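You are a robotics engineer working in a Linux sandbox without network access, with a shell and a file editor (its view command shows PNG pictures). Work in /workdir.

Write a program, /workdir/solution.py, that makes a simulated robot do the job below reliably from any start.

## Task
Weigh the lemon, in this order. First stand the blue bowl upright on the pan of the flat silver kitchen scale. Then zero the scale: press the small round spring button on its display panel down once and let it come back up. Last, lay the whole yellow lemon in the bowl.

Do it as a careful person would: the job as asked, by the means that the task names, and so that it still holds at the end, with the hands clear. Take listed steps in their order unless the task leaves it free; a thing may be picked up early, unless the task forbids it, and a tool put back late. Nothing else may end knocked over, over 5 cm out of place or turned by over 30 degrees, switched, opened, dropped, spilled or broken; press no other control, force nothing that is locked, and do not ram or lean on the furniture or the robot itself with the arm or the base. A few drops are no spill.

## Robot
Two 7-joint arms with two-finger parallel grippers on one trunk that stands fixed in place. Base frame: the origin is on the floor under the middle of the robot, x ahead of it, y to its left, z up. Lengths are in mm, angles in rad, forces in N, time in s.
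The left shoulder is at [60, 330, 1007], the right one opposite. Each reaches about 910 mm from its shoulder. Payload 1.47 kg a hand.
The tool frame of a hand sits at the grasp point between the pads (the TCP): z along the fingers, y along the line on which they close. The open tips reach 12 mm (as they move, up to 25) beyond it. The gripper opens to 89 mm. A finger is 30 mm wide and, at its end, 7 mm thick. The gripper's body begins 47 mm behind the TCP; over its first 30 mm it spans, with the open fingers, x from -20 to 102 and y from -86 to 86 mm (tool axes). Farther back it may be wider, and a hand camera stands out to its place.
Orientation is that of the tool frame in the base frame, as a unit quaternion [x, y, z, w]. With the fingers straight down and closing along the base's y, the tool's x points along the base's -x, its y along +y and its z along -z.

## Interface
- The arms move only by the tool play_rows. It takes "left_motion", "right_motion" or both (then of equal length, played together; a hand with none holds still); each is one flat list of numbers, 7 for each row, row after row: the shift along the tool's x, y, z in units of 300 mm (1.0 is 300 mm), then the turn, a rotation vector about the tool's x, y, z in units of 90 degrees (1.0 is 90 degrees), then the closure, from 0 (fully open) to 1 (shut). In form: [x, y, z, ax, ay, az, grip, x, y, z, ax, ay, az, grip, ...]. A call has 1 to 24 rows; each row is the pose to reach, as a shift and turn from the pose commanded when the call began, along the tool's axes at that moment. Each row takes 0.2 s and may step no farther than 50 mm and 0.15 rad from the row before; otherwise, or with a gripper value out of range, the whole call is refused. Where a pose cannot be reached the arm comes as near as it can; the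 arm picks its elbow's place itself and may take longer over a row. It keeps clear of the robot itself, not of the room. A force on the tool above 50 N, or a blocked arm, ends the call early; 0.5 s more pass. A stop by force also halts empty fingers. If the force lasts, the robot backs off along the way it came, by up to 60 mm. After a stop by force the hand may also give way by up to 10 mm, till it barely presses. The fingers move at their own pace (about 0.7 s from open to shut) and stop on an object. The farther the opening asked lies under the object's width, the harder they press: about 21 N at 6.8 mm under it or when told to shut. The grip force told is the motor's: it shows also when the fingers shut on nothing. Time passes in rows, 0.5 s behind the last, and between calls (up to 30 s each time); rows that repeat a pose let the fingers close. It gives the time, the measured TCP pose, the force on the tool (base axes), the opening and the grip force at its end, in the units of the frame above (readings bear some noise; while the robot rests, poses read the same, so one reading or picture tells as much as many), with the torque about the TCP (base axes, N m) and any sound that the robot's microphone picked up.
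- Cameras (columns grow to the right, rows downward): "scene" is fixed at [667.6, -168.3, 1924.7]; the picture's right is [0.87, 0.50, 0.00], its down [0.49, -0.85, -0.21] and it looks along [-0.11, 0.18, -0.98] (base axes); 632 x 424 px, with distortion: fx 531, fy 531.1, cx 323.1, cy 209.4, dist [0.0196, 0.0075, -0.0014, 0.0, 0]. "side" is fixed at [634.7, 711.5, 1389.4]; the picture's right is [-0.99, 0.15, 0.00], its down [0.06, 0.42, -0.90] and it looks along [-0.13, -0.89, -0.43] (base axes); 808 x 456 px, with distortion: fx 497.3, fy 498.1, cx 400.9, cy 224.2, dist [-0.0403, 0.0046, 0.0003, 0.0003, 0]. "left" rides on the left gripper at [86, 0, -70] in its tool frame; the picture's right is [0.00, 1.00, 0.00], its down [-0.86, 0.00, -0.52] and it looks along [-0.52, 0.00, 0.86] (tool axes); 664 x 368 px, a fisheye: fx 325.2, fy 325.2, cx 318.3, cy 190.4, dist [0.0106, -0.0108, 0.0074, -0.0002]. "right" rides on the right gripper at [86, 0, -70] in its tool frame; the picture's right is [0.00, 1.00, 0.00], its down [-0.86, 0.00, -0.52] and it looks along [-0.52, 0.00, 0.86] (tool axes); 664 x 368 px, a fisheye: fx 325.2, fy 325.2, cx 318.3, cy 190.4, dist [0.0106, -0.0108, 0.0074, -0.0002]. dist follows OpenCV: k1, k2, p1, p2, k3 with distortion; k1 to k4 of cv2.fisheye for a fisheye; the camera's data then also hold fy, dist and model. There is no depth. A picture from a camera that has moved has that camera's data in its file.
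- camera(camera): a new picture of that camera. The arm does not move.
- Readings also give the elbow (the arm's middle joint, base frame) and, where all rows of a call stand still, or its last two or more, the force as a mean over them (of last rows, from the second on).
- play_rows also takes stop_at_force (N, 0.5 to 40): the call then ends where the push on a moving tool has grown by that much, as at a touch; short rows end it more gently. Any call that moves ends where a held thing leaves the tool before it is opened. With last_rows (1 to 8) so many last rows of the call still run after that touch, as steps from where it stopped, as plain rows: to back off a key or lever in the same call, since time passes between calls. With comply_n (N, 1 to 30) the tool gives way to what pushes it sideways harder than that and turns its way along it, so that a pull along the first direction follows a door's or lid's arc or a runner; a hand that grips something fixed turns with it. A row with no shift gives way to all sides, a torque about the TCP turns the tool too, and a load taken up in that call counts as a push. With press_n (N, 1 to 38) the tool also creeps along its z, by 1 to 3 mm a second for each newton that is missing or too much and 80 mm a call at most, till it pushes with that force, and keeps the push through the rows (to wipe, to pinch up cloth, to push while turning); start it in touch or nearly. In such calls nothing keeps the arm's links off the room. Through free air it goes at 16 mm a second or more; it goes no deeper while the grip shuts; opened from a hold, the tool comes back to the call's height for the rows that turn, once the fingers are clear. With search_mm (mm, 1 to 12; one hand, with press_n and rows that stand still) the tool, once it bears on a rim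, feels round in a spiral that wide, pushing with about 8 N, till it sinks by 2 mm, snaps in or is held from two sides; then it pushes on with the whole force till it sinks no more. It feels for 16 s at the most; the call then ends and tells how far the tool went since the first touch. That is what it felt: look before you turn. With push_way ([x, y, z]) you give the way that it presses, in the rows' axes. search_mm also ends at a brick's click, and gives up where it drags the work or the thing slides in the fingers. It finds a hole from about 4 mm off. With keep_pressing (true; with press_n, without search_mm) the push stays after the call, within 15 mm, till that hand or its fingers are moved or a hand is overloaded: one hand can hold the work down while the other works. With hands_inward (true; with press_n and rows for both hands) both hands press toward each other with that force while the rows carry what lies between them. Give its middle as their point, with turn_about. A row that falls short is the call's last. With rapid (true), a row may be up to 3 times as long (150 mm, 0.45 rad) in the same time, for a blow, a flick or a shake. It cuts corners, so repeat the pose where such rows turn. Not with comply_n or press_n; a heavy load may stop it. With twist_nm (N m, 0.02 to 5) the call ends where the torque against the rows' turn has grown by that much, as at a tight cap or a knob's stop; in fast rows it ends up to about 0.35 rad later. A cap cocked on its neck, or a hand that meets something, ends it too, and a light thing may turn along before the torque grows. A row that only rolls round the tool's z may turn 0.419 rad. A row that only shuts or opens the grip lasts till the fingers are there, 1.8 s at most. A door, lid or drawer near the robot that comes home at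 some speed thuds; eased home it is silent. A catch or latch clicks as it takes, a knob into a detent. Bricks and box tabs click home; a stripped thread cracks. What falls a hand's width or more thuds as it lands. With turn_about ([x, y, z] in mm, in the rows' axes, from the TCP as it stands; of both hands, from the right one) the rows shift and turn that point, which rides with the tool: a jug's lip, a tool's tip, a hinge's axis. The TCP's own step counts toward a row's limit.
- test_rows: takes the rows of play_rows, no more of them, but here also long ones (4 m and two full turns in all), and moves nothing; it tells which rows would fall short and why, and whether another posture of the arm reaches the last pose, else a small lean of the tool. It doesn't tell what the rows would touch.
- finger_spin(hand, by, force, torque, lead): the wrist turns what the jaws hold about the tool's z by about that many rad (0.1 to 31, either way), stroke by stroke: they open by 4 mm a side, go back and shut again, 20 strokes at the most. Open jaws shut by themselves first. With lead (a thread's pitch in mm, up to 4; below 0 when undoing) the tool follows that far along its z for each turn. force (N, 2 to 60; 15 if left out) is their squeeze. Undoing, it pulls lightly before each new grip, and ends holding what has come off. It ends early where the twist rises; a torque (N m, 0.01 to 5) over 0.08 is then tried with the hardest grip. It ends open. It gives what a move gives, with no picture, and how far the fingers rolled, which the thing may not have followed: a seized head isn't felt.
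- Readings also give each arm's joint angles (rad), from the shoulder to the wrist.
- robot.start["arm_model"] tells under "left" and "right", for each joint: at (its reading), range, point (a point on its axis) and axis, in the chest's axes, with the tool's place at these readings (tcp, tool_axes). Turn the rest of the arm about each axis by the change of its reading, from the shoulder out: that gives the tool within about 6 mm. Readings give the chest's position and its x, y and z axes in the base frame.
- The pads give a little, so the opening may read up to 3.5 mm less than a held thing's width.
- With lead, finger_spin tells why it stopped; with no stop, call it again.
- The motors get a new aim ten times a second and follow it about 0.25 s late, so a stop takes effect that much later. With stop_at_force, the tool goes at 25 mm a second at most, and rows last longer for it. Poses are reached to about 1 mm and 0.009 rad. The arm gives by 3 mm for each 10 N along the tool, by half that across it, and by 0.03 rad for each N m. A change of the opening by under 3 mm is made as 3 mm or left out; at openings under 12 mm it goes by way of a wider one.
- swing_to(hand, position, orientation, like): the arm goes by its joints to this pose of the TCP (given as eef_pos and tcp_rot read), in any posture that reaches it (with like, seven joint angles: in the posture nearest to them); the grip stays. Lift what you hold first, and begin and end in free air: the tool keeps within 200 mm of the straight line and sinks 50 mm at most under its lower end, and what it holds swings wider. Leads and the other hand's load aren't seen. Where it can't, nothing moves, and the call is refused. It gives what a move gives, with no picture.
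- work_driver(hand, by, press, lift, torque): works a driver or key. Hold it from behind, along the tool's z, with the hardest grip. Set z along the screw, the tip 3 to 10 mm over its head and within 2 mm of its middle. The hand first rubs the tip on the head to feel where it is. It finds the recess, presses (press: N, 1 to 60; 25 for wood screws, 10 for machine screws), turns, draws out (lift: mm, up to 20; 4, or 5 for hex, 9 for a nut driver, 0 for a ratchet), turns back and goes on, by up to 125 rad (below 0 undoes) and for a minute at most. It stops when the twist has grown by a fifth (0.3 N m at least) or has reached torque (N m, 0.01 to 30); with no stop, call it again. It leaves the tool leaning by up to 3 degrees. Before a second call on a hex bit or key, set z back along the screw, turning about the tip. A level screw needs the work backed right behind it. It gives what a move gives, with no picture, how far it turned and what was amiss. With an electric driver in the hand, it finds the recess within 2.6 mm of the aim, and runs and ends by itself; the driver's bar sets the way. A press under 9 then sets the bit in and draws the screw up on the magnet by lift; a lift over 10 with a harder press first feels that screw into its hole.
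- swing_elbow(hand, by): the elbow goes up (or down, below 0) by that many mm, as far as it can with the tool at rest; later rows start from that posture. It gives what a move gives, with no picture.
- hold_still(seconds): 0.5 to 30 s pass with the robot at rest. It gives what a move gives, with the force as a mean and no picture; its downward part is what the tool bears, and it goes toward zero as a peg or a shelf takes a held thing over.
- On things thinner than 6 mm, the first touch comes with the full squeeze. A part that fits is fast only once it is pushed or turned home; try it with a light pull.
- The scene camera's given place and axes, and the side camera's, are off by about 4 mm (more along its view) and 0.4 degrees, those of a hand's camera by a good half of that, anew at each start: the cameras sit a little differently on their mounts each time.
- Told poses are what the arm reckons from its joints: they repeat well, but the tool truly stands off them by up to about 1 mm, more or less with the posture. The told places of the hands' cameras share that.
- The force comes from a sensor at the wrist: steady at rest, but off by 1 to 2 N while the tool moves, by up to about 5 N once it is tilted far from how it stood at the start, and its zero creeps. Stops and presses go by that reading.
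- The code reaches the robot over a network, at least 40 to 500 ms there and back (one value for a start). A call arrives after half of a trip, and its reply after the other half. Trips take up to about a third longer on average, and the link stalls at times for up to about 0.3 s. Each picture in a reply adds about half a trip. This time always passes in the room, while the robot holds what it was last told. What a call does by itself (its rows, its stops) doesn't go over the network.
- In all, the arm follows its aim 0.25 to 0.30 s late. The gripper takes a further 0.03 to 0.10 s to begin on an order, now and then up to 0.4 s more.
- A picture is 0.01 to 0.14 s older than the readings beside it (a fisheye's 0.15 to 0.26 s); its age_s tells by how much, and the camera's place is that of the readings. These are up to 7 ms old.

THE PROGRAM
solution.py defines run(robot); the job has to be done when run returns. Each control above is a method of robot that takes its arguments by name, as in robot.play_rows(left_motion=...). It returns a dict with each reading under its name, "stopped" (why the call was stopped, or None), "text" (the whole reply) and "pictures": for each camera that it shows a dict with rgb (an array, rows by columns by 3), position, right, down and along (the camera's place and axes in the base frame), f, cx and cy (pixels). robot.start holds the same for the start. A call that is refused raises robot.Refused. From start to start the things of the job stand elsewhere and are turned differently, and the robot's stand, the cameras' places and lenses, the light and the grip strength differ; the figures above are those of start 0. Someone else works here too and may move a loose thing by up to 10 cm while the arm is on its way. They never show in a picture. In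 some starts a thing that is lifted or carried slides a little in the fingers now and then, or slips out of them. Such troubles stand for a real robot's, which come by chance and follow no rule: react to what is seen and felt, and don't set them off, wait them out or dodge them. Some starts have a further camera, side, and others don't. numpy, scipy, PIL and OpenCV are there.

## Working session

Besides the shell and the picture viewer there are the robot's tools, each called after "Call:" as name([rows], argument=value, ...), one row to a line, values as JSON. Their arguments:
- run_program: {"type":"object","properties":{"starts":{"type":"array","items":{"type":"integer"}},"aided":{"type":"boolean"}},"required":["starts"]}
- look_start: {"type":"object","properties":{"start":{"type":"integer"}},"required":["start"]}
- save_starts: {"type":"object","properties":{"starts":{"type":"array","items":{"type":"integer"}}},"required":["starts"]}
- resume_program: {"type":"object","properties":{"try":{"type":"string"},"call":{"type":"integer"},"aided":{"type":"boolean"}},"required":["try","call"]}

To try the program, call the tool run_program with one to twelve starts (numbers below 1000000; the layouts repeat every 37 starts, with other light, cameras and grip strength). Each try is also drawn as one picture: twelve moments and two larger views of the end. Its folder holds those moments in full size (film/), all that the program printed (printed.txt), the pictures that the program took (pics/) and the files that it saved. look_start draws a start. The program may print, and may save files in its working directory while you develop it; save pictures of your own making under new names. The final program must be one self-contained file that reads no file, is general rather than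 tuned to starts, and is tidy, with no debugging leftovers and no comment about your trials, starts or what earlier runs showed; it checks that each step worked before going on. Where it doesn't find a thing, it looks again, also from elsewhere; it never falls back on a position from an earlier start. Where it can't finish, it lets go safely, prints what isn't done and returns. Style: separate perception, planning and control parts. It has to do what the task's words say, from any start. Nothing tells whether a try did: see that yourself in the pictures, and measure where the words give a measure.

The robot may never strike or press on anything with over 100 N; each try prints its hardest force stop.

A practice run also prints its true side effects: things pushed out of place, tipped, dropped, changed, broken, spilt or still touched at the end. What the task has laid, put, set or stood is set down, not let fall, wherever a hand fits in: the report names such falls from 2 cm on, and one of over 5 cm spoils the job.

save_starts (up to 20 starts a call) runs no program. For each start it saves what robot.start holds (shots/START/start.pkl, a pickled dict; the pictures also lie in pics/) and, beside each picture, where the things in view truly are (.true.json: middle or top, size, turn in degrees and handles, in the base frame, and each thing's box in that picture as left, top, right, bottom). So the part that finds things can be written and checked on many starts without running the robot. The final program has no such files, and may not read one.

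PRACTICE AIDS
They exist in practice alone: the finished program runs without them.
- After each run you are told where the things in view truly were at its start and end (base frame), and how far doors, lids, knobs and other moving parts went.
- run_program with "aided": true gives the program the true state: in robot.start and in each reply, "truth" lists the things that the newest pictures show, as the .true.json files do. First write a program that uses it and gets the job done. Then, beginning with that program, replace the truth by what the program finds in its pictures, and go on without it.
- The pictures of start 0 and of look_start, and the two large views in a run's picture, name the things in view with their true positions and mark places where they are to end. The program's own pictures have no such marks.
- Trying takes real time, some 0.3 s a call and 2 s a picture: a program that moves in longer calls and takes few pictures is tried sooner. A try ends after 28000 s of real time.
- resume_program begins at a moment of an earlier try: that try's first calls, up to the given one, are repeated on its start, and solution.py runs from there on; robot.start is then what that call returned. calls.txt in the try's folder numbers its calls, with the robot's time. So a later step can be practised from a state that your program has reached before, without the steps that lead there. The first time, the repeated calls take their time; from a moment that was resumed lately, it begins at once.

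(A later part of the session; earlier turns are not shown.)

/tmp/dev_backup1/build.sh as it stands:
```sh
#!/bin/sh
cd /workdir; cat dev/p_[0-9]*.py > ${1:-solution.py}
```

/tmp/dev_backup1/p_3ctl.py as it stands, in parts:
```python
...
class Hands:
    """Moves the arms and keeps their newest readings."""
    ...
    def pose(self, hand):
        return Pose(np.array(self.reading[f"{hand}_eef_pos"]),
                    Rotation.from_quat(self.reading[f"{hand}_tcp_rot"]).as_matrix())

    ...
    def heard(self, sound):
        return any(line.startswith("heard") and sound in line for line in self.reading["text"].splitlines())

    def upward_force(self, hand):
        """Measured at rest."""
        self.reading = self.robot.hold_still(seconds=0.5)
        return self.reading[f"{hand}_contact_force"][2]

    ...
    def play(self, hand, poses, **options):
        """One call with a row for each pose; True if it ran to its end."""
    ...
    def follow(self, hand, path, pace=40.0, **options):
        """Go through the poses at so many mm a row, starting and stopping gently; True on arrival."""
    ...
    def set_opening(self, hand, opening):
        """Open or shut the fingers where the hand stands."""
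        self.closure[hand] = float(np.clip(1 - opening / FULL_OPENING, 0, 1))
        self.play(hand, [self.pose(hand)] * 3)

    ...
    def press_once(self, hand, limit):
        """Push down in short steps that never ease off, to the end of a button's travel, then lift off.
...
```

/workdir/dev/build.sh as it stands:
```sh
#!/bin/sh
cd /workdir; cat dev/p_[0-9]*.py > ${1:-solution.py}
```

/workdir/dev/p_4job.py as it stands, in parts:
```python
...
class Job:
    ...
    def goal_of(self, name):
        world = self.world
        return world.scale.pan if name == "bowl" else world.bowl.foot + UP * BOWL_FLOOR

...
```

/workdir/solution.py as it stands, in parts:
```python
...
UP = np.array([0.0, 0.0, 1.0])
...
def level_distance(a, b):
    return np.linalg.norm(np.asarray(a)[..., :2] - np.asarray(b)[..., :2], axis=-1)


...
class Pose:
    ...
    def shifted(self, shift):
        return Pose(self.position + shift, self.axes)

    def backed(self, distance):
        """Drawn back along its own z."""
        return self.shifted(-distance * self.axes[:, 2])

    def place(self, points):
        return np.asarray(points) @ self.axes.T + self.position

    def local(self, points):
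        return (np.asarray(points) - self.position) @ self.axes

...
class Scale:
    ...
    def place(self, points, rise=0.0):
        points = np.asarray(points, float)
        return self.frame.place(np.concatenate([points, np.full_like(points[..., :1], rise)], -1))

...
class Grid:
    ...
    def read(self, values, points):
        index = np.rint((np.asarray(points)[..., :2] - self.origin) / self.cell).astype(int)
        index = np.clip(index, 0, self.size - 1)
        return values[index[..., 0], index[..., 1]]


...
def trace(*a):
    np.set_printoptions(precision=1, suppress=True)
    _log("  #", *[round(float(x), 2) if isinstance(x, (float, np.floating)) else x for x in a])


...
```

```bash
cd /workdir && cat dev/p_3ctl.py dev/p_9dbg.py; sed -n 192,214p dev/p_1perc.py
```

```text
# ======================================================================================
# Control
# ======================================================================================

class Hands:
    """Moves the arms and keeps their newest readings."""

    ROW_TURN = 0.11                         # the most that a row turns
    CRUISE_ROWS = 20                        # of one call, leaving rows for starting and stopping gently

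    def __init__(self, robot, planner):
        self.robot, self.planner = robot, planner
        self.reading = robot.start
        self.closure = {hand: 0.0 for hand in HANDS}
        self.resting = set()

    def pose(self, hand):
        return Pose(np.array(self.reading[f"{hand}_eef_pos"]),
                    Rotation.from_quat(self.reading[f"{hand}_tcp_rot"]).as_matrix())

    def opening(self, hand):
        return self.reading[f"{hand}_opening"]

    def heard(self, sound):
        return any(line.startswith("heard") and sound in line for line in self.reading["text"].splitlines())

    def upward_force(self, hand):
        """Measured at rest."""
        self.reading = self.robot.hold_still(seconds=0.5)
        return self.reading[f"{hand}_contact_force"][2]

    def picture(self, camera):
        self.reading = self.robot.hold_still(seconds=0.5)
        return View(self.robot.camera(camera=camera)["pictures"][camera])

    def play(self, hand, poses, **options):
        """One call with a row for each pose; True if it ran to its end."""
        start = self.pose(hand)
        rows = [np.r_[start.local(pose.position) / 300, start.turn_to(pose) / (np.pi / 2), self.closure[hand]]
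                for pose in poses]
        self.resting.discard(hand)
        self.reading = self.robot.play_rows(**{f"{hand}_motion": np.ravel(rows).tolist()}, **options)
        return not self.reading["stopped"]

    def follow(self, hand, path, pace=40.0, **options):
        """Go through the poses at so many mm a row, starting and stopping gently; True on arrival."""
        path = [self.pose(hand), *path]
        rows = [max(np.linalg.norm(b.position - a.position) / pace, np.linalg.norm(a.turn_to(b)) / self.ROW_TURN, 1e-6)
                for a, b in zip(path, path[1:])]
        marks = np.r_[0, np.cumsum(rows)]
        stages = np.linspace(0, marks[-1], int(marks[-1] / self.CRUISE_ROWS) + 2)
        for begin, end in zip(stages, stages[1:]):
            count = int(np.ceil(end - begin)) + 2
            speeds = np.minimum(np.minimum(np.arange(1, count + 1), np.arange(count, 0, -1)), 3)
            places = np.interp(begin + (end - begin) * np.cumsum(speeds) / speeds.sum(), marks, np.arange(len(path)))
            legs = np.minimum(places.astype(int), len(path) - 2)
            if not self.play(hand, [path[i].toward(path[i + 1], at - i) for i, at in zip(legs, places)], **options):
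                return False
        return np.linalg.norm(self.pose(hand).position - path[-1].position) < 8

    def set_opening(self, hand, opening):
        """Open or shut the fingers where the hand stands."""
        self.closure[hand] = float(np.clip(1 - opening / FULL_OPENING, 0, 1))
        self.play(hand, [self.pose(hand)] * 3)

    def swing(self, hand, pose):
        """Through free air to the pose: by the joints, or in a straight line if that is refused."""
        joints = self.planner.arms[hand].solve([pose])[0][0]
        self.resting.discard(hand)
        try:
            self.reading = self.robot.swing_to(hand=hand, position=pose.position.tolist(), like=joints.tolist(),
                                               orientation=Rotation.from_matrix(pose.axes).as_quat().tolist())
        except self.robot.Refused:
            return self.follow(hand, [pose])
        return not self.reading["stopped"]

    def rise(self, hand):
        here = self.pose(hand)
        high = self.planner.above(hand, here)
        return np.linalg.norm(high.position - here.position) < 30 or self.follow(hand, [high])

    def rest(self, *hands):
        for hand in hands:
            if hand not in self.resting:
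                self.rise(hand)
                if self.swing(hand, self.planner.rest_pose(hand, self.reading[f"{hand}_joint angles"])):
                    self.resting.add(hand)

    def travel(self, hand, pose):
        """Bring an empty hand to a pose over the things, with the other arm out of the way."""
        self.rest(*(other for other in HANDS if other != hand))
        here = self.pose(hand)
        if level_distance(here.position, pose.position) > 60 or np.linalg.norm(here.turn_to(pose)) > 0.5:
            if not (self.rise(hand) and self.swing(hand, self.planner.above(hand, pose))):
                return False
        return self.follow(hand, [pose])

    def lower_until_borne(self, hand, lowest):
        """Lower what the hand holds until something bears it; False if nothing does down to that height."""
        hanging = self.upward_force(hand)
        for _ in range(6):
            here = self.pose(hand)
            ended = self.follow(hand, [Pose(at_height(here.position, lowest), here.axes)], 2.0, stop_at_force=2.5)
            self.play(hand, [self.pose(hand).shifted(-1.5 * UP)] * 2)
            if self.upward_force(hand) - hanging > 1.5:
                return True
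            if ended:
                break
        return False

    def press_once(self, hand, limit):
        """Push down in short steps that never ease off, to the end of a button's travel, then lift off.

        Gives whether a click was heard, or None if nothing was touched.
        """
        free, top = self.upward_force(hand), self.pose(hand)
        force, clicked, felt = 0.0, False, []
        while force < limit and top.position[2] - self.pose(hand).position[2] < 20:
            was_clicked = clicked
            self.play(hand, [self.pose(hand).shifted(-1.5 * UP)] * 3)
            clicked = clicked or self.heard("click")
            force = self.reading[f"{hand}_contact_force"][2] - free
            felt.append((self.pose(hand).position[2], force))
            solid = len(felt) > 2 and felt[-3][0] - felt[-1][0] < 0.5 and force - felt[-3][1] > 5
            if clicked and force > 4 and (was_clicked or solid):
                break
            if solid and limit < 20:
                break
        self.follow(hand, [top.shifted(10 * UP)], 8.0)
        return clicked if force > 1.5 else None



# DEV ONLY
_n = [0]


def _log(*a):
    with open("trace.txt", "a") as f:
        print(*a, file=f)


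def trace(*a):
    np.set_printoptions(precision=1, suppress=True)
    _log("  #", *[round(float(x), 2) if isinstance(x, (float, np.floating)) else x for x in a])


_print = print


def print(*a, **k):
    _print(*a, **k)
    if "file" not in k:
        _log("PRINT", *a)


_run = run


class Spy:
    def __init__(s, r):
        s.r = r; s.start = r.start; s.Refused = r.Refused

    def __getattr__(s, n):
        def f(**k):
            try:
                o = getattr(s.r, n)(**k)
            except s.r.Refused as e:
                _log("  ! refused", n, e); raise
            _n[0] += 1
            if n in ("play_rows", "swing_to"):
                h = k.get("hand") or ("left" if "left_motion" in k else "right")
                extra = [l for l in o["text"].splitlines() if not l.startswith(("left", "right", "chest", "t:", "truth"))]
                _log(f"  . {_n[0]} {o['t']} {n[:5]} {h[0]} {o[h+'_eef_pos']} F{o[h+'_contact_force']} o{o[h+'_opening']}", *[e[:130] for e in extra])
            elif n == "camera":
                tr = o.get("truth") or []
                tr = tr.get("things", tr) if isinstance(tr, dict) else tr
                _log(f"  c {_n[0]} {k['camera']}", *[f"{t['name'].split()[-1]}{t.get('centre', t.get('top'))}t{t.get('tilt')}" for t in tr if t['name'].split()[-1] in ('bowl', 'lemon', 'pan')])
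            return o
        return f


def run(robot):
    _run(Spy(robot))


def blue_share(view, bowl):
    """How much of the bowl's outer wall looks blue, of what faces the camera; None if little does."""
    points = bowl.frame.place(circle(48) * 69 - UP * 16)
    normals = (circle(48) * 0.92 - UP * 0.38) @ bowl.frame.axes.T
    colours, seen = view.colours(points[:, None])
    facing = seen[:, 0] & (np.sum(normals * unit(view.position - points), -1) > 0.12)
    return np.mean(blueness(colours[facing, 0]) > 0.2) if facing.sum() >= 5 else None


def pale_inside(view, bowl):
    """Whether a light, creamy wall lies inside the rim."""
    colours, seen = view.colours(bowl.frame.place(np.stack([circle(24) * radius for radius in (52, 60, 67)])), 1.5)
    inside, usual = colours[seen], np.log(np.median(view.rgb) + 8)
    return len(inside) > 30 and np.median(brightness(inside)) > usual - 0.35 and np.median(blueness(inside)) < 0.1


def find_bowl(view, near, reach, rim_heights):
    """The bowl, open side up with its rim near one of these heights; or None."""
    fits = [fit_rim(view, Bowl(guess, UP)) for z in rim_heights for guess in rim_guesses(view, near, reach, z)
            if level_distance(guess, (0, 0)) > TRUNK_ROOM]
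    for bowl, support in sorted(fits, key=lambda fit: -fit[1]):
```

```bash
cd /workdir && cat dev/p_4job.py
```

```text
# ======================================================================================
# The job
# ======================================================================================

class Unfinished(Exception):
    """The job cannot go on."""


class Job:
    LOOK_HEIGHT = {"bowl": 230.0, "lemon": 210.0, "scale": 300.0}
    OPEN_TO = {"bowl": BOWL_OPENING, "lemon": FULL_OPENING}
    HELD_OPENING = {"bowl": (2.0, 28.0), "lemon": (42.0, 82.0)}
    CENTRED, ON_PAN = 17.0, 30.0            # offsets of the bowl that will do before and after zeroing
    ROUNDS = 20

    def __init__(self, robot):
        measured = measure_worktop([View(picture) for picture in robot.start["pictures"].values()])
        differs = measured is not None and abs(measured - STANDARD_WORKTOP) > 25
        self.world = World(measured if differs else STANDARD_WORKTOP)
        self.planner = Planner(robot.start, self.world)
        self.hands = Hands(robot, self.planner)
        self.holding = None                 # the hand and the name of what it holds
        self.missed = {}                    # by name: where a close look failed to find a thing
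        self.zeroed = False
        self.presses = 0

    # ---- looking ----------------------------------------------------------------------

    def place_of(self, name):
        return getattr(self.world, name).frame.position

    def detect(self, name, view, near, reach):
        """Look for a thing in a picture and note it in the world if it is there."""
        world = self.world
        if name == "scale":
            found = find_scale(view, near, reach, world.worktop + SCALE_HEIGHT)
        elif name == "bowl":
            found = find_bowl(view, near, reach, world.worktop + BOWL_HEIGHT + np.array([0, SCALE_HEIGHT]))
            found = found and world.standing(found, view)
        else:
            found = find_lemon(view, world.support_height)
        trace("detect", name, found and found.frame.position, found and name == "bowl" and np.degrees(found.tilt))
        if found is not None:
            setattr(world, name, found)
        return found is not None

    def confirm(self, name, view):
        """Find a thing anew in a close picture of where it is thought to be."""
        place = self.place_of(name)
        if view is not None and self.detect(name, view, place, 150):
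            return True
        self.missed[name] = place
        return False

    def look_down(self, hand, point, height):
        """A picture of the point from the hand's camera above it; None if the hand can't get there."""
        pose = self.planner.look_pose(hand, point, height)
        if pose is None or not self.hands.travel(hand, pose):
            return None
        if self.hands.opening(hand) < FULL_OPENING - 5:
            self.hands.set_opening(hand, FULL_OPENING)
        return self.hands.picture(hand)

    def look_at_scale(self, hand):
        return self.look_down(hand, self.world.scale.place((-40, -10)), self.LOOK_HEIGHT["scale"])

    def search(self, name, last_seen):
        """Look for a thing with the hands' cameras: where it was last, then all over the worktop."""
        places = [heading(way) * reach for reach in (620, 820) for way in np.radians([0, 25, -25, 50, -50])]
        for place in ([] if last_seen is None else [last_seen]) + places:
            place = at_height(place, self.world.worktop)
            view = self.look_down(self.planner.nearer_hand(place), place, 360)
            if view is not None and self.detect(name, view, place, 300):
                return
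        raise Unfinished(f"the {name} is nowhere to be seen")

    def survey(self):
        """Find all three things anew, with the arms out of the way."""
        world = self.world
        self.hands.rest(*HANDS)
        view = self.hands.picture("scene")
        last_seen = {name: getattr(world, name) and self.place_of(name) for name in ("scale", "bowl", "lemon")}
        world.scale = world.bowl = world.lemon = None
        for name, last in last_seen.items():
            found = self.detect(name, view, np.array([650.0, 0.0, world.worktop]), 700)
            missed = self.missed.pop(name, None)
            if not found or (missed is not None and level_distance(missed, self.place_of(name)) < 20):
                self.search(name, last)
        world.map_from(view)

    def check_scale(self):
        """See the scale and what is thought to be on it from close by, or else look at everything."""
        world = self.world
        view = self.look_at_scale(self.planner.nearer_hand(world.scale.pan))
        names = ["scale", "bowl"] + ["lemon"] * int(world.in_bowl(world.lemon.centre))
        if not all(self.confirm(name, view) for name in names):
            self.survey()

    # ---- taking a thing somewhere -----------------------------------------------------

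    def goal_of(self, name):
        world = self.world
        return world.scale.pan if name == "bowl" else world.bowl.foot + UP * BOWL_FLOOR

    def plan(self, name, present=None):
        plan = self.planner.next_transfer(getattr(self.world, name), self.goal_of(name), present)
        if plan is None:
            raise Unfinished(f"no arm can take the {name} to its place")
        return plan

    def close_in(self, name, plan):
        """From the pose before the grasp to the grasp, correcting it by two more looks; True on arrival."""
        world, hands, hand = self.world, self.hands, plan.hand
        for back in (LOOK_BACK / 2, 0.0):
            before = getattr(world, name)
            if not self.detect(name, hands.picture(hand), before.foot, 150):
                return False
            seen = getattr(world, name)
            grasp = plan.grasp.moved_with(before.frame, seen.frame)
            if np.linalg.norm(grasp.position - plan.grasp.position) > 12:
                return False
            if name == "lemon":
                seen.long_way = before.long_way
            plan.grasp = grasp
            if not (hands.follow(hand, [grasp.backed(back)], 20.0) if back else
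                    hands.follow(hand, [grasp], 5.0, stop_at_force=6.0)):
                return False
        return True

    def reach_for(self, name):
        """Bring the open fingers round the thing, looking on the way; gives the plan, or None."""
        world, hands = self.world, self.hands
        plan = self.plan(name)
        if name == "bowl" and world.scale.covers(plan.goal) and not self.confirm("scale", self.look_at_scale(plan.hand)):
            return None
        for _ in range(4):
            if not self.confirm(name, self.look_down(plan.hand, self.place_of(name), self.LOOK_HEIGHT[name])):
                return None
            plan = self.plan(name, plan)
            if not hands.travel(plan.hand, plan.grasp.backed(LOOK_BACK)):
                return None
            hands.set_opening(plan.hand, self.OPEN_TO[name])
            if self.close_in(name, plan):
                return plan
            hands.follow(plan.hand, [plan.grasp.backed(LOOK_BACK)], 20.0)
        return None

    def holds(self, hand, name):
        low, high = self.HELD_OPENING[name]
        return low < self.hands.opening(hand) < high

    def move_held(self, path, pace, **options):
        """Follow the path with the held thing and see how it then sits; True if it has arrived with the hand."""
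        world, hands, (hand, name) = self.world, self.hands, self.holding
        before = hands.pose(hand)
        arrived = hands.follow(hand, path, pace, **options)
        frame = getattr(world, name).frame.moved_with(before, hands.pose(hand))
        if name == "lemon":
            world.lemon = Lemon(frame.position, world.lemon.long_way)
        else:
            world.bowl = Bowl(frame.position, frame.axes[:, 2])
            seen = find_held_bowl(hands.picture(hand), world.bowl, hands.pose(hand))
            trace("held", seen and seen.rim, seen and seen.rim - world.bowl.rim, seen and np.degrees(seen.tilt))
            world.bowl = seen or world.bowl
        return arrived and self.holds(hand, name)

    def carry_over(self, goal):
        """Take the held thing to over the goal."""
        hand, name = self.holding
        plan = self.planner.delivery(hand, self.hands.pose(hand), getattr(self.world, name), goal)
        trace("delivery", plan and plan.cost)
        return plan is not None and self.move_held(plan.path, 25.0)

    def come_down_to(self, goal):
        """Bring the held thing exactly over the goal, then down to just short of it."""
        hand, name = self.holding
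        here, foot = self.hands.pose(hand), getattr(self.world, name).foot
        over = here.shifted(at_height(goal - foot, 0))
        return self.move_held([over, here.shifted(goal - foot + UP * CARRY_GAP)], 6.0, stop_at_force=6.0)

    def carry(self, goal):
        """Lift the held thing and take it to just over its goal; False if it doesn't get there."""
        world, (hand, name) = self.world, self.holding
        if not (self.move_held([self.hands.pose(hand).shifted(UP * (CARRY_GAP + 5))], 10.0) and self.carry_over(goal)):
            return False
        if name == "bowl" and world.bowl.tilt > 0.1:
            self.carry_over(goal)
        if name == "lemon" and world.in_bowl(goal) and self.detect("bowl", self.hands.picture(hand), goal, 150):
            if world.bowl_offset() > self.ON_PAN:
                print("The bowl has been moved off the pan; putting the lemon aside.")
                aside = self.planner.handover_place(world.lemon, goal)
                if self.carry_over(aside):
                    self.come_down_to(aside)
                return False
            goal = self.goal_of(name)
        return self.come_down_to(goal)

    def set_down(self):
        """Lower what is held until it is borne, open the fingers and draw the hand back."""
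        hands, (hand, name) = self.hands, self.holding
        if self.holds(hand, name):
            drop = getattr(self.world, name).foot[2] - self.world.worktop
            hands.lower_until_borne(hand, hands.pose(hand).position[2] - drop - 10)
        if self.holds(hand, name):
            hands.set_opening(hand, BOWL_OPENING if name == "bowl" else hands.opening(hand) + 12)
        self.holding = None
        hands.follow(hand, [hands.pose(hand).backed(80)], 15.0)

    def bring(self, name):
        """One go at taking the thing to its goal or toward it, then a look at what came of it."""
        world, hands = self.world, self.hands
        plan, arrived = self.reach_for(name), False
        if plan is None:
            print(f"The {name} could not be reached where it had been seen; looking again.")
        else:
            trace("plan", plan.hand, plan.cost, plan.goal)
            hands.set_opening(plan.hand, 0)
            if self.holds(plan.hand, name):
                self.holding = (plan.hand, name)
                arrived = self.carry(plan.goal)
                if not self.holds(plan.hand, name):
                    print(f"The {name} slipped out of the fingers; looking for it.")
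                self.set_down()
            else:
                print(f"The fingers missed the {name}; trying again.")
                hands.set_opening(plan.hand, self.OPEN_TO[name])
                hands.follow(plan.hand, [plan.grasp.backed(LOOK_BACK)], 15.0)
        if not (arrived and world.scale.covers(plan.goal)):
            self.survey()
        if world.scale.covers(world.bowl.foot):
            self.check_scale()

    # ---- zeroing ----------------------------------------------------------------------

    def aim_at_button(self):
        """Bring the shut fingertips just over the button; gives the hand and its pressing pose, or None."""
        world, hands = self.world, self.hands
        for _ in range(3):
            expected = world.scale.button
            found = self.planner.press_pose(expected)
            if found is None:
                raise Unfinished("no arm reaches the scale's button")
            hand, pose = found
            if not hands.travel(hand, pose.backed(75)):
                return None
            view = hands.picture(hand)
            if not self.confirm("scale", view):
                return None
            button = locate_button(view, world.scale)
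            trace("button", expected, world.scale.button, button)
            shift = (world.scale.button if button is None else button) - expected
            if np.linalg.norm(shift) < 14:
                pose = pose.shifted(shift)
                hands.set_opening(hand, 0)
                return (hand, pose) if hands.follow(hand, [pose.backed(25), pose.shifted(UP * 7)], 12.0) else None
        return None

    def zero_scale(self):
        """Press the button once and read the display."""
        world, hands = self.world, self.hands
        aimed = self.aim_at_button()
        if aimed is None:
            print("The button was not where it had been seen; looking again.")
            self.survey()
            return
        hand, pose = aimed
        self.presses += 1
        clicked = hands.press_once(hand, 14.0 if self.presses == 1 else 38.0)
        hands.follow(hand, [pose.backed(75)], 20.0)
        view = self.look_at_scale(hand)
        loaded = display_shows_load(view, world.scale) if self.confirm("scale", view) else None
        trace("pressed", clicked, loaded)
        self.zeroed = bool(clicked) if loaded is None else not loaded
        if not self.zeroed and self.presses >= 3:
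            raise Unfinished("the scale's button does not zero it")
        if not self.confirm("bowl", view):
            self.survey()

    # ---- the whole --------------------------------------------------------------------

    def steps(self):
        """The steps in their order: what each is called, whether it is seen to be done, and what does it."""
        world = self.world
        known = all(thing is not None for thing in (world.scale, world.bowl, world.lemon))
        return [("standing the bowl on the scale",
                 known and world.bowl_offset() < (self.ON_PAN if self.zeroed else self.CENTRED),
                 lambda: self.bring("bowl")),
                ("zeroing the scale", self.zeroed, self.zero_scale),
                ("laying the lemon in the bowl", known and self.holding is None and world.in_bowl(world.lemon.centre),
                 lambda: self.bring("lemon"))]

    def do(self):
        self.survey()
        for _ in range(self.ROUNDS):
            to_do = [action for _, done, action in self.steps() if not done]
            if not to_do:
                return
            to_do[0]()
        raise Unfinished("too many tries went wrong")


def run(robot):
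    job = Job(robot)
    try:
        job.do()
        print("Done: the bowl stands on the zeroed scale with the lemon in it.")
    except (Unfinished, robot.Refused) as trouble:
        print(f"Not done: {', '.join(name for name, done, _ in job.steps() if not done)} ({trouble}).")
        if job.holding is not None:
            job.set_down()
    job.hands.rest(*HANDS)
```

```bash
cd /workdir && ls runs | tail -50 | tr '\n' ' '; echo; d=$(ls -d runs/007*48* | head -1); echo $d; grep -n -B12 -A8 "click" $d/trace.txt | cut -c1-170; cat dev/scan.py
```

```text
002_start0 003_start0 004_start1 004_start2 004_start3 004_start4 004_start5 004_start6 005_start10 005_start12 005_start13 005_start16 005_start17 005_start2 005_start7 005_start8 006_start11 006_start14 006_start15 006_start18 006_start19 006_start37 006_start38 006_start40 006_start41 006_start42 006_start43 006_start9 007_start39 007_start44 007_start45 007_start46 007_start47 007_start48 007_start49 007_start50 007_start51 007_start52 007_start53 007_start54 
runs/007_start48
48-  . 45 81.5 swing l [518.4, 60.3, 1150.1] F[-0.2, -0.3, -0.5] o88.7
49-  . 46 83.5 play_ l [553.2, 40.3, 1034.0] F[-0.2, 0.0, -0.2] o88.7
50-  c 48 left bowl[655.0, 97.0, 967.0]t0 pan[654.0, 93.0, 933.0]tNone lemon[608.0, -153.0, 941.0]t51
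51-  # detect scale [653.7  92.3 933. ] False
52-  # button [553.4  40.1 935.5] [549.6  37.4 935.5] [549.6  37.4 935.5]
53-  . 49 87.3 play_ l [553.1, 40.4, 1034.3] F[0.1, -0.2, -0.2] o0.0
54-  . 50 89.8 play_ l [549.6, 36.7, 966.2] F[-0.3, -0.2, -0.3] o0.0
55-  . 52 92.4 play_ l [549.6, 36.8, 965.4] F[-0.3, -0.2, -0.2] o0.0
56-  . 53 93.9 play_ l [549.8, 36.9, 963.3] F[-0.3, -0.3, -0.2] o0.0
57-  . 54 95.3 play_ l [549.7, 36.6, 962.5] F[-0.3, -0.1, -0.3] o0.0
58-  . 55 96.7 play_ l [549.7, 36.5, 960.4] F[0.1, -0.2, -0.1] o0.0
59-  . 56 98.2 play_ l [549.7, 36.5, 959.6] F[-0.3, -0.1, 1.5] o0.0
60:  . 57 99.6 play_ l [549.5, 36.6, 958.8] F[-0.5, -0.1, 2.9] o0.0 heard: click
61-  . 58 101.1 play_ l [549.5, 36.8, 958.0] F[-1.1, 0.6, 4.4] o0.0
62-  . 59 102.9 play_ l [549.9, 36.4, 974.5] F[-0.2, 0.0, -0.5] o0.0
63-  . 60 104.9 play_ l [549.4, 37.4, 1034.8] F[0.2, 0.0, -0.3] o0.0
64-  . 61 107.0 play_ l [515.3, 58.3, 1149.2] F[0.0, -0.3, -0.4] o0.0
65-  . 62 110.3 swing l [579.0, 98.6, 1149.5] F[0.0, 0.3, -0.3] o0.0
66-  . 63 111.8 play_ l [579.1, 97.3, 1128.8] F[-0.1, -0.1, 0.0] o0.0
67-  . 64 113.8 play_ l [579.3, 97.3, 1129.9] F[0.0, -0.1, -0.2] o88.7
68-  c 66 left bowl[655.0, 97.0, 967.0]t0 pan[654.0, 93.0, 933.0]tNone lemon[608.0, -153.0, 941.0]t51
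import sys,glob,re,numpy as np
for run in sorted(glob.glob(sys.argv[1])):
    L=open(run+'/trace.txt').read().splitlines(); out=[]; T={}; cam=''; err={}; held=False; last={}; ops=[]; press=[]; maxF=0
    for i,l in enumerate(L):
        if l.startswith('  c '):
            cam=l.split()[2]; n=l.split()[1]
            T={m[0]:np.array(eval(m[1])) for m in re.findall(r'(bowl|pan|lemon)(\[.*?\])t',l)}
            for k,p in T.items():
                if k in last and np.linalg.norm(p-last[k])>8 and not held: out.append(f'{k} jumped {p-last[k]} @{n}')
                last[k]=p
            if held and not (6<op<70): held=False
        elif l.startswith('  # detect'):
            k=l.split()[2]
            if 'None' in l.split()[3]: out.append(f'no {k} in {cam}@{n}')
            else:
                p=np.array([float(x) for x in re.findall(r'-?\d+\.\d*',l)[:3]]); kk={'scale':'pan'}.get(k,k)
                if kk in T: e=np.linalg.norm((p-T[kk])[:2]); key=k[0]+cam[0].replace('l','h').replace('r','h'); err[key]=max(err.get(key,0),e)
        elif l.startswith('  # held'):
            if 'None' in l: out.append(f'held none@{n}')
            elif 'bowl' in T:
                p=np.array([float(x) for x in re.findall(r'-?\d+\.\d*',l)[:3]]); err['held']=max(err.get('held',0),np.linalg.norm(p-T['bowl']-[0,0,34]))
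        elif l.startswith('  # plan'): held=True; ops.append([]); 
        elif l.startswith('  # pressed'): out.append(l.strip()[2:]) if 'True False' not in l else 0
        elif l.startswith('  # delivery None') or l.startswith('  !') or (l.startswith('PRINT') and 'Done' not in l): out.append(l.strip()[:90])
        elif l.startswith('  . '):
            op=float(re.search(r' o(-?[\d.]+)',l).group(1)); F=np.array(eval(re.search(r'F(\[.*?\])',l).group(1))); maxF=max(maxF,np.linalg.norm(F))
            if held and ops:
                if ops[-1] and op>ops[-1][-1]+6: held=False; last={}
                elif not ops[-1] or abs(op-ops[-1][-1])>0.3: ops[-1].append(op)
            x=l.split(' o')[1].split(' ',1)[1:] if ' o' in l else []
            x=re.search(r' o-?[\d.]+(.*)',l).group(1).strip()
            if 'click' in x: press.append(F[2])
            elif x and 'changed by as much' not in x: out.append(l.split()[1]+': '+x[:70])
    print(run[5:],'err',{k:round(float(v)) for k,v in err.items()},'grip',ops,'click',[float(p) for p in press],'maxF %.0f'%maxF,out)
```

```bash
cd /workdir && python - <<'EOF'
import re
p='dev/p_3ctl.py'; s=open(p).read()
i=s.index('    def press_once')
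s=s[:i]+'''    def press_once(self, hand, limit):
        """Push down in short steps that never ease off, to a little past a click or to the limit, then lift off.

        Gives whether a click was heard.
        """
        free, top = self.upward_force(hand), self.pose(hand)
        force, clicked = 0.0, False
        while force < limit and top.position[2] - self.pose(hand).position[2] < 20:
            self.play(hand, [self.pose(hand).shifted(-1.5 * UP)] * 3)
            force = self.reading[f"{hand}_contact_force"][2] - free
            if self.heard("click") and not clicked:
                clicked, limit = True, force + 3.0
        self.follow(hand, [top.shifted(10 * UP)], 8.0)
        return clicked
'''
open(p,'w').write(s)
p='dev/p_4job.py'; s=open(p).read()
s=s.replace("self.zeroed = bool(clicked) if loaded","self.zeroed = clicked if loaded")
open(p,'w').write(s)
EOF
cat > dev/fault.py <<'EOF'


# DEV ONLY: drop what is carried, once, somewhere on its way
_follow = Hands.follow
_fault = {}
_init = Job.__init__


def _job_init(self, robot):
    _init(self, robot)
    rng = np.random.default_rng(int(abs(robot.start["pictures"]["scene"]["position"][0]) * 1000) + SEED)
    _fault.update(job=self, bowl=rng.uniform(*BOWL_RANGE) if BOWL_RANGE else None, lemon=rng.uniform(*LEMON_RANGE) if LEMON_RANGE else None)
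    trace("fault", _fault["bowl"], _fault["lemon"])


def _faulty(self, hand, path, pace=40.0, **options):
    job = _fault["job"]
    if job.holding and len(path) > 5 and _fault[job.holding[1]] is not None:
        name = job.holding[1]
        foot = self.pose(hand).local(getattr(job.world, name).foot)
        far = np.array([level_distance(p.place(foot), job.goal_of(name)) for p in path])
        if far[-1] < 30:
            k = int(np.argmax(far <= max(_fault[name], far.min()))) + 1
            _fault[name] = None
            _follow(self, hand, path[:k], pace, **options)
            trace("DROP", name, far[k - 1], self.pose(hand).place(foot))
            self.set_opening(hand, 40 if name == "bowl" else 89)
            self.reading = self.robot.hold_still(seconds=0.5)
            if name == "bowl":
                _follow(self, hand, [self.pose(hand).backed(20)], 20.0)
            self.set_opening(hand, 0)
            return False
    return _follow(self, hand, path, pace, **options)


Job.__init__ = _job_init
Hands.follow = _faulty
EOF
sh dev/build.sh; (cat dev/fault.py; echo "SEED=0; BOWL_RANGE=(50,170); LEMON_RANGE=(60,220)") >> solution.py; python -c "import solution"
```

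```text
(no output)
```

Call:
run_program(starts=[74,75,76,77,78,79,80,81], aided=true)

```text
start 74: the program ran to its end; ended at 441 s after 301 calls; force stops 0; side effects: none; picture: runs/008_start74/film.png
truly, at the start (base frame, mm): cereal bowl middle [810.0, -59.0, 949.0], turned 57.0 degrees; kitchen scale pan top [601.0, 110.0, 933.0], turned -90.0 degrees; kitchen scale tare button middle [497.0, 55.0, 934.0], slid to -0.0 (shut 0.0, open 2.0); lemon middle [562.0, -234.0, 941.0], turned 144.0 degrees; kitchen scale middle [583.0, 110.0, 924.0], turned -90.0 degrees
truly, at the end (base frame, mm): cereal bowl middle [601.0, 113.0, 967.0], turned 111.0 degrees; kitchen scale pan top [601.0, 110.0, 933.0], turned -90.0 degrees; kitchen scale tare button middle [497.0, 55.0, 934.0], slid to -0.0 (shut 0.0, open 2.0); lemon middle [588.0, 107.0, 967.0], turned 87.0 degrees; green jar lid middle [670.0, -515.0, 1075.0], turned -82.0 degrees
truly, parts that move: kitchen scale tare button slides from 0 (shut) to 2 (open) mm: -0 at the start, -0 to 2 on the way, -0 at the end; baking drawer slides from 0 (shut) to 400 (open) mm: 0 at the start, 0 to 0 on the way, 0 at the end; dial turns from 0 (shut) to 355 (open) degrees: 0 at the start, 0 to 0 on the way, 0 at the end; pantry drawer slides from 0 (shut) to 400 (open) mm: 0 at the start, 0 to 0 on the way, 0 at the end
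The bowl slipped out of the fingers; looking for it.
The bowl could not be reached where it had been seen; looking again.
The bowl could not be reached where it had been seen; looking again.
The lemon slipped out of the fingers; looking for it.
Done: the bowl stands on the zeroed scale with the lemon in it.

start 75: the program ran to its end; ended at 437 s after 272 calls; force stops 0; side effects: none; picture: runs/008_start75/film.png
truly, at the start (base frame, mm): cereal bowl middle [617.0, -360.0, 949.0], turned -131.0 degrees; kitchen scale pan top [661.0, 159.0, 933.0], turned -90.0 degrees; kitchen scale tare button middle [557.0, 104.0, 934.0], slid to -0.0 (shut 0.0, open 2.0); lemon middle [731.0, -116.0, 941.0], turned 118.0 degrees; kitchen scale middle [643.0, 159.0, 924.0], turned -90.0 degrees
truly, at the end (base frame, mm): cereal bowl middle [663.0, 158.0, 967.0], turned -99.0 degrees; kitchen scale pan top [661.0, 159.0, 933.0], turned -90.0 degrees; kitchen scale tare button middle [557.0, 103.0, 934.0], slid to -0.0 (shut 0.0, open 2.0); lemon middle [658.0, 162.0, 969.0], turned -99.0 degrees
truly, parts that move: kitchen scale tare button slides from 0 (shut) to 2 (open) mm: -0 at the start, -0 to 2 on the way, -0 at the end; baking drawer slides from 0 (shut) to 400 (open) mm: 0 at the start, 0 to 0 on the way, 0 at the end; dial turns from 0 (shut) to 355 (open) degrees: 0 at the start, 0 to 0 on the way, 0 at the end; pantry drawer slides from 0 (shut) to 400 (open) mm: 0 at the start, 0 to 0 on the way, 0 at the end
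The bowl slipped out of the fingers; looking for it.
The bowl could not be reached where it had been seen; looking again.
The lemon slipped out of the fingers; looking for it.
Done: the bowl stands on the zeroed scale with the lemon in it.

start 76: the program ran to its end; ended at 403 s after 243 calls; force stops 0; side effects: none; picture: runs/008_start76/film.png
truly, at the start (base frame, mm): cereal bowl middle [786.0, -351.0, 949.0], turned 122.0 degrees; kitchen scale pan top [791.0, 159.0, 933.0], turned -90.0 degrees; kitchen scale tare button middle [687.0, 104.0, 934.0], slid to -0.0 (shut 0.0, open 2.0); lemon middle [783.0, -123.0, 941.0], turned 109.0 degrees
truly, at the end (base frame, mm): cereal bowl middle [790.0, 157.0, 967.0], turned 142.0 degrees; kitchen scale pan top [791.0, 160.0, 933.0], turned -91.0 degrees; kitchen scale tare button middle [687.0, 106.0, 934.0], slid to -0.0 (shut 0.0, open 2.0); lemon middle [797.0, 158.0, 969.0], turned 57.0 degrees
truly, parts that move: kitchen scale tare button slides from 0 (shut) to 2 (open) mm: -0 at the start, -0 to 2 on the way, -0 at the end; dial turns from 0 (shut) to 355 (open) degrees: 0 at the start, 0 to 0 on the way, 0 at the end; pantry drawer slides from 0 (shut) to 400 (open) mm: 0 at the start, 0 to 0 on the way, 0 at the end; baking drawer slides from 0 (shut) to 400 (open) mm: 0 at the start, 0 to 0 on the way, 0 at the end
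The bowl slipped out of the fingers; looking for it.
The lemon slipped out of the fingers; looking for it.
Done: the bowl stands on the zeroed scale with the lemon in it.

start 77: the program ran to its end; ended at 332 s after 182 calls; force stops 0; side effects: none; picture: runs/008_start77/film.png
truly, at the start (base frame, mm): cereal bowl middle [686.0, -222.0, 949.0], turned 151.0 degrees; kitchen scale pan top [661.0, 101.0, 933.0], turned -90.0 degrees; kitchen scale tare button middle [557.0, 46.0, 934.0], slid to -0.0 (shut 0.0, open 2.0); lemon middle [548.0, -55.0, 941.0], turned -124.0 degrees
truly, at the end (base frame, mm): cereal bowl middle [662.0, 101.0, 967.0], turned 169.0 degrees; kitchen scale pan top [661.0, 101.0, 933.0], turned -90.0 degrees; kitchen scale tare button middle [557.0, 46.0, 934.0], slid to -0.0 (shut 0.0, open 2.0); lemon middle [659.0, 102.0, 967.0], turned -127.0 degrees
truly, parts that move: kitchen scale tare button slides from 0 (shut) to 2 (open) mm: -0 at the start, -0 to 2 on the way, -0 at the end; baking drawer slides from 0 (shut) to 400 (open) mm: 0 at the start, 0 to 0 on the way, 0 at the end; dial turns from 0 (shut) to 355 (open) degrees: 0 at the start, 0 to 0 on the way, 0 at the end; pantry drawer slides from 0 (shut) to 400 (open) mm: 0 at the start, 0 to 0 on the way, 0 at the end
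The bowl slipped out of the fingers; looking for it.
Done: the bowl stands on the zeroed scale with the lemon in it.

start 78: the program ran to its end; ended at 1753 s after 1152 calls; force stops 0; side effects: none; picture: runs/008_start78/film.png
truly, at the start (base frame, mm): cereal bowl middle [736.0, -175.0, 949.0], turned -125.0 degrees; kitchen scale pan top [614.0, 53.0, 933.0], turned -90.0 degrees; kitchen scale tare button middle [510.0, -2.0, 934.0], slid to -0.0 (shut 0.0, open 2.0); lemon middle [502.0, -102.0, 941.0], turned -124.0 degrees; kitchen scale middle [596.0, 53.0, 924.0], turned -90.0 degrees
truly, at the end (base frame, mm): cereal bowl middle [654.0, -57.0, 959.0], turned -115.0 degrees; kitchen scale pan top [614.0, 53.0, 933.0], turned -90.0 degrees; kitchen scale tare button middle [510.0, -2.0, 934.0], slid to -0.0 (shut 0.0, open 2.0); lemon middle [502.0, -102.0, 941.0], turned -124.0 degrees
truly, parts that move: kitchen scale tare button slides from 0 (shut) to 2 (open) mm: -0 at the start, -0 to -0 on the way, -0 at the end; baking drawer slides from 0 (shut) to 400 (open) mm: 0 at the start, 0 to 0 on the way, 0 at the end; dial turns from 0 (shut) to 355 (open) degrees: 0 at the start, 0 to 0 on the way, 0 at the end; pantry drawer slides from 0 (shut) to 400 (open) mm: 0 at the start, 0 to 0 on the way, 0 at the end
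The bowl slipped out of the fingers; looking for it.
The bowl could not be reached where it had been seen; looking again.
The bowl could not be reached where it had been seen; looking again.
The bowl could not be reached where it had been seen; looking again.
The bowl could not be reached where it had been seen; looking again.
The bowl could not be reached where it had been seen; looking again.
The bowl could not be reached where it had been seen; looking again.
The bowl could not be reached where it had been seen; looking again.
The bowl could not be reached where it had been seen; looking again.
The bowl could not be reached where it had been seen; looking again.
The bowl could not be reached where it had been seen; looking again.
The bowl could not be reached where it had been seen; looking again.
The bowl could not be reached where it had been seen; looking again.
The bowl could not be reached where it had been seen; looking again.
The bowl could not be reached where it had been seen; looking again.
The bowl could not be reached where it had been seen; looking again.
The bowl could not be reached where it had been seen; looking again.
The bowl could not be reached where it had been seen; looking again.
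The bowl could not be reached where it had been seen; looking again.
The bowl could not be reached where it had been seen; looking again.
Not done: standing the bowl on the scale, zeroing the scale, laying the lemon in the bowl (too many tries went wrong).

start 79: the program ran to its end; ended at 1805 s after 1014 calls; force stops 0; side effects: none; picture: runs/008_start79/film.png
truly, at the start (base frame, mm): cereal bowl middle [656.0, -168.0, 949.0], turned 40.0 degrees; kitchen scale pan top [734.0, 173.0, 933.0], turned -90.0 degrees; kitchen scale tare button middle [630.0, 118.0, 934.0], slid to -0.0 (shut 0.0, open 2.0); lemon middle [801.0, -46.0, 941.0], turned -107.0 degrees
truly, at the end (base frame, mm): cereal bowl middle [702.0, 64.0, 960.0], turned 73.0 degrees; kitchen scale pan top [734.0, 173.0, 933.0], turned -90.0 degrees; kitchen scale tare button middle [630.0, 118.0, 934.0], slid to -0.0 (shut 0.0, open 2.0); lemon middle [801.0, -46.0, 941.0], turned -107.0 degrees
truly, parts that move: kitchen scale tare button slides from 0 (shut) to 2 (open) mm: -0 at the start, -0 to -0 on the way, -0 at the end; baking drawer slides from 0 (shut) to 400 (open) mm: 0 at the start, 0 to 0 on the way, 0 at the end; dial turns from 0 (shut) to 355 (open) degrees: 0 at the start, 0 to 0 on the way, 0 at the end; pantry drawer slides from 0 (shut) to 400 (open) mm: 0 at the start, 0 to 0 on the way, 0 at the end
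The bowl slipped out of the fingers; looking for it.
The bowl could not be reached where it had been seen; looking again.
The bowl could not be reached where it had been seen; looking again.
The bowl could not be reached where it had been seen; looking again.
The bowl could not be reached where it had been seen; looking again.
The bowl could not be reached where it had been seen; looking again.
The bowl could not be reached where it had been seen; looking again.
The bowl could not be reached where it had been seen; looking again.
The bowl could not be reached where it had been seen; looking again.
The bowl could not be reached where it had been seen; looking again.
The bowl could not be reached where it had been seen; looking again.
The bowl could not be reached where it had been seen; looking again.
The bowl could not be reached where it had been seen; looking again.
The bowl could not be reached where it had been seen; looking again.
The bowl could not be reached where it had been seen; looking again.
The bowl could not be reached where it had been seen; looking again.
The bowl could not be reached where it had been seen; looking again.
The bowl could not be reached where it had been seen; looking again.
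The bowl could not be reached where it had been seen; looking again.
The bowl could not be reached where it had been seen; looking again.
Not done: standing the bowl on the scale, zeroing the scale, laying the lemon in the bowl (too many tries went wrong).

start 80: the program ran to its end; ended at 317 s after 167 calls; force stops 0; side effects: none; picture: runs/008_start80/film.png
truly, at the start (base frame, mm): cereal bowl middle [866.0, -237.0, 949.0], turned 115.0 degrees; kitchen scale pan top [647.0, 86.0, 933.0], turned -90.0 degrees; kitchen scale tare button middle [543.0, 31.0, 934.0], slid to -0.0 (shut 0.0, open 2.0); lemon middle [509.0, -99.0, 941.0], turned -110.0 degrees
truly, at the end (base frame, mm): cereal bowl middle [647.0, 85.0, 967.0], turned 134.0 degrees; kitchen scale pan top [647.0, 86.0, 933.0], turned -90.0 degrees; kitchen scale tare button middle [543.0, 31.0, 934.0], slid to -0.0 (shut 0.0, open 2.0); lemon middle [657.0, 88.0, 969.0], turned 38.0 degrees
truly, parts that move: kitchen scale tare button slides from 0 (shut) to 2 (open) mm: -0 at the start, -0 to 2 on the way, -0 at the end; baking drawer slides from 0 (shut) to 400 (open) mm: 0 at the start, 0 to 0 on the way, 0 at the end; dial turns from 0 (shut) to 355 (open) degrees: 0 at the start, 0 to 0 on the way, 0 at the end; pantry drawer slides from 0 (shut) to 400 (open) mm: 0 at the start, 0 to 0 on the way, 0 at the end
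The bowl slipped out of the fingers; looking for it.
The lemon slipped out of the fingers; looking for it.
Done: the bowl stands on the zeroed scale with the lemon in it.

start 81: the program ran to its end; ended at 306 s after 182 calls; force stops 0; side effects: none; picture: runs/008_start81/film.png
truly, at the start (base frame, mm): cereal bowl middle [758.0, -61.0, 949.0], turned 166.0 degrees; kitchen scale pan top [648.0, 172.0, 933.0], turned -90.0 degrees; kitchen scale tare button middle [544.0, 117.0, 934.0], slid to -0.0 (shut 0.0, open 2.0); lemon middle [500.0, -190.0, 941.0], turned -109.0 degrees
truly, at the end (base frame, mm): cereal bowl middle [651.0, 171.0, 967.0], turned -176.0 degrees; kitchen scale pan top [648.0, 172.0, 933.0], turned -90.0 degrees; kitchen scale tare button middle [544.0, 117.0, 934.0], slid to -0.0 (shut 0.0, open 2.0); lemon middle [649.0, 166.0, 967.0], turned -41.0 degrees
truly, parts that move: kitchen scale tare button slides from 0 (shut) to 2 (open) mm: -0 at the start, -0 to 2 on the way, -0 at the end; baking drawer slides from 0 (shut) to 400 (open) mm: 0 at the start, 0 to 0 on the way, 0 at the end; dial turns from 0 (shut) to 355 (open) degrees: 0 at the start, 0 to 0 on the way, 0 at the end; pantry drawer slides from 0 (shut) to 400 (open) mm: 0 at the start, 0 to 0 on the way, 0 at the end
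The bowl slipped out of the fingers; looking for it.
Done: the bowl stands on the zeroed scale with the lemon in it.
```

```bash
cd /workdir; for s in 78 79; do echo == $s; grep -n -A60 DROP runs/008_start$s/trace.txt | grep -v '^\S*  \. ' | cut -c1-170; done
```

```text
== 78
33:  # DROP bowl 94.93 [660.2 -31.  952. ]
37-  c 33 right bowl[654.0, -57.0, 959.0]t22 pan[614.0, 53.0, 933.0]tNone lemon[502.0, -102.0, 941.0]t51
38-  # held None None None
39-PRINT The bowl slipped out of the fingers; looking for it.
43-  c 38 scene bowl[654.0, -57.0, 959.0]t22 pan[614.0, 53.0, 933.0]tNone lemon[502.0, -102.0, 941.0]t51
44-  # detect scale [605.4  45.6 933. ] False
45-  # detect bowl [645.  -71.3 983. ] 0.0
46-  # detect lemon [ 494.9 -109.   945. ] False
50-  c 43 right bowl[654.0, -57.0, 959.0]t22 pan[614.0, 53.0, 933.0]tNone lemon[502.0, -102.0, 941.0]t51
51-  # detect scale [615.1  52.7 933. ] False
54-  c 47 right bowl[654.0, -57.0, 959.0]t22 pan[614.0, 53.0, 933.0]tNone lemon[502.0, -102.0, 941.0]t51
55-  # detect bowl [654.  -54.9 988.9] 17.61
61-  c 54 left bowl[654.0, -57.0, 959.0]t22 pan[614.0, 53.0, 933.0]tNone lemon[502.0, -102.0, 941.0]t51
62-  # detect bowl [654.4 -68.6 982.3] 22.84
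68-  c 61 left bowl[654.0, -57.0, 959.0]t22 pan[614.0, 53.0, 933.0]tNone lemon[502.0, -102.0, 941.0]t51
69-  # detect bowl [654.5 -55.4 983.8] 19.98
74-  c 67 left bowl[654.0, -57.0, 959.0]t22 pan[614.0, 53.0, 933.0]tNone lemon[502.0, -102.0, 941.0]t51
75-  # detect bowl [653.6 -69.1 982.2] 22.77
81-  c 74 left bowl[654.0, -57.0, 959.0]t22 pan[614.0, 53.0, 933.0]tNone lemon[502.0, -102.0, 941.0]t51
82-  # detect bowl [654.5 -55.5 983.7] 19.95
87-  c 80 left bowl[654.0, -57.0, 959.0]t22 pan[614.0, 53.0, 933.0]tNone lemon[502.0, -102.0, 941.0]t51
88-  # detect bowl [654.2 -68.8 982.1] 22.59
== 79
49:  # DROP bowl 92.52 [699.   88.1 951.1]
53-  c 49 left bowl[702.0, 64.0, 960.0]t23 pan[734.0, 173.0, 933.0]tNone lemon[801.0, -46.0, 941.0]t51
54-  # held None None None
55-PRINT The bowl slipped out of the fingers; looking for it.
59-  c 54 scene bowl[702.0, 64.0, 960.0]t23 pan[734.0, 173.0, 933.0]tNone lemon[801.0, -46.0, 941.0]t51
60-  # detect scale [728.4 169.2 933. ] False
61-  # detect bowl [696.8  38.1 983. ] 0.0
62-  # detect lemon [797.1 -48.2 945. ] False
66-  c 59 left bowl[702.0, 64.0, 960.0]t23 pan[734.0, 173.0, 933.0]tNone lemon[801.0, -46.0, 941.0]t51
67-  # detect scale [732.1 174.3 933. ] False
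70-  c 63 left bowl[702.0, 64.0, 960.0]t23 pan[734.0, 173.0, 933.0]tNone lemon[801.0, -46.0, 941.0]t51
71-  # detect bowl [699.7  66.6 991.7] 12.61
76-  c 69 left bowl[702.0, 64.0, 960.0]t23 pan[734.0, 173.0, 933.0]tNone lemon[801.0, -46.0, 941.0]t51
77-  # detect bowl [702.3  52.8 990.3] 23.9
83-  c 76 left bowl[702.0, 64.0, 960.0]t23 pan[734.0, 173.0, 933.0]tNone lemon[801.0, -46.0, 941.0]t51
84-  # detect bowl [700.5  68.3 990.7] 20.04
87-  c 80 left bowl[702.0, 64.0, 960.0]t23 pan[734.0, 173.0, 933.0]tNone lemon[801.0, -46.0, 941.0]t51
88-  # detect bowl [701.1  52.4 990.1] 23.86
92-  c 85 left bowl[702.0, 64.0, 960.0]t23 pan[734.0, 173.0, 933.0]tNone lemon[801.0, -46.0, 941.0]t51
93-  # detect bowl [700.4  68.4 990.8] 19.83
96-  c 89 left bowl[702.0, 64.0, 960.0]t23 pan[734.0, 173.0, 933.0]tNone lemon[801.0, -46.0, 941.0]t51
97-  # detect bowl [701.4  52.4 990.2] 23.84
101-  c 94 left bowl[702.0, 64.0, 960.0]t23 pan[734.0, 173.0, 933.0]tNone lemon[801.0, -46.0, 941.0]t51
102-  # detect bowl [700.7  68.4 990.8] 19.85
105-  c 98 left bowl[702.0, 64.0, 960.0]t23 pan[734.0, 173.0, 933.0]tNone lemon[801.0, -46.0, 941.0]t51
106-  # detect bowl [701.   52.4 990.1] 24.1
108-PRINT The bowl could not be reached where it had been seen; looking again.
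```

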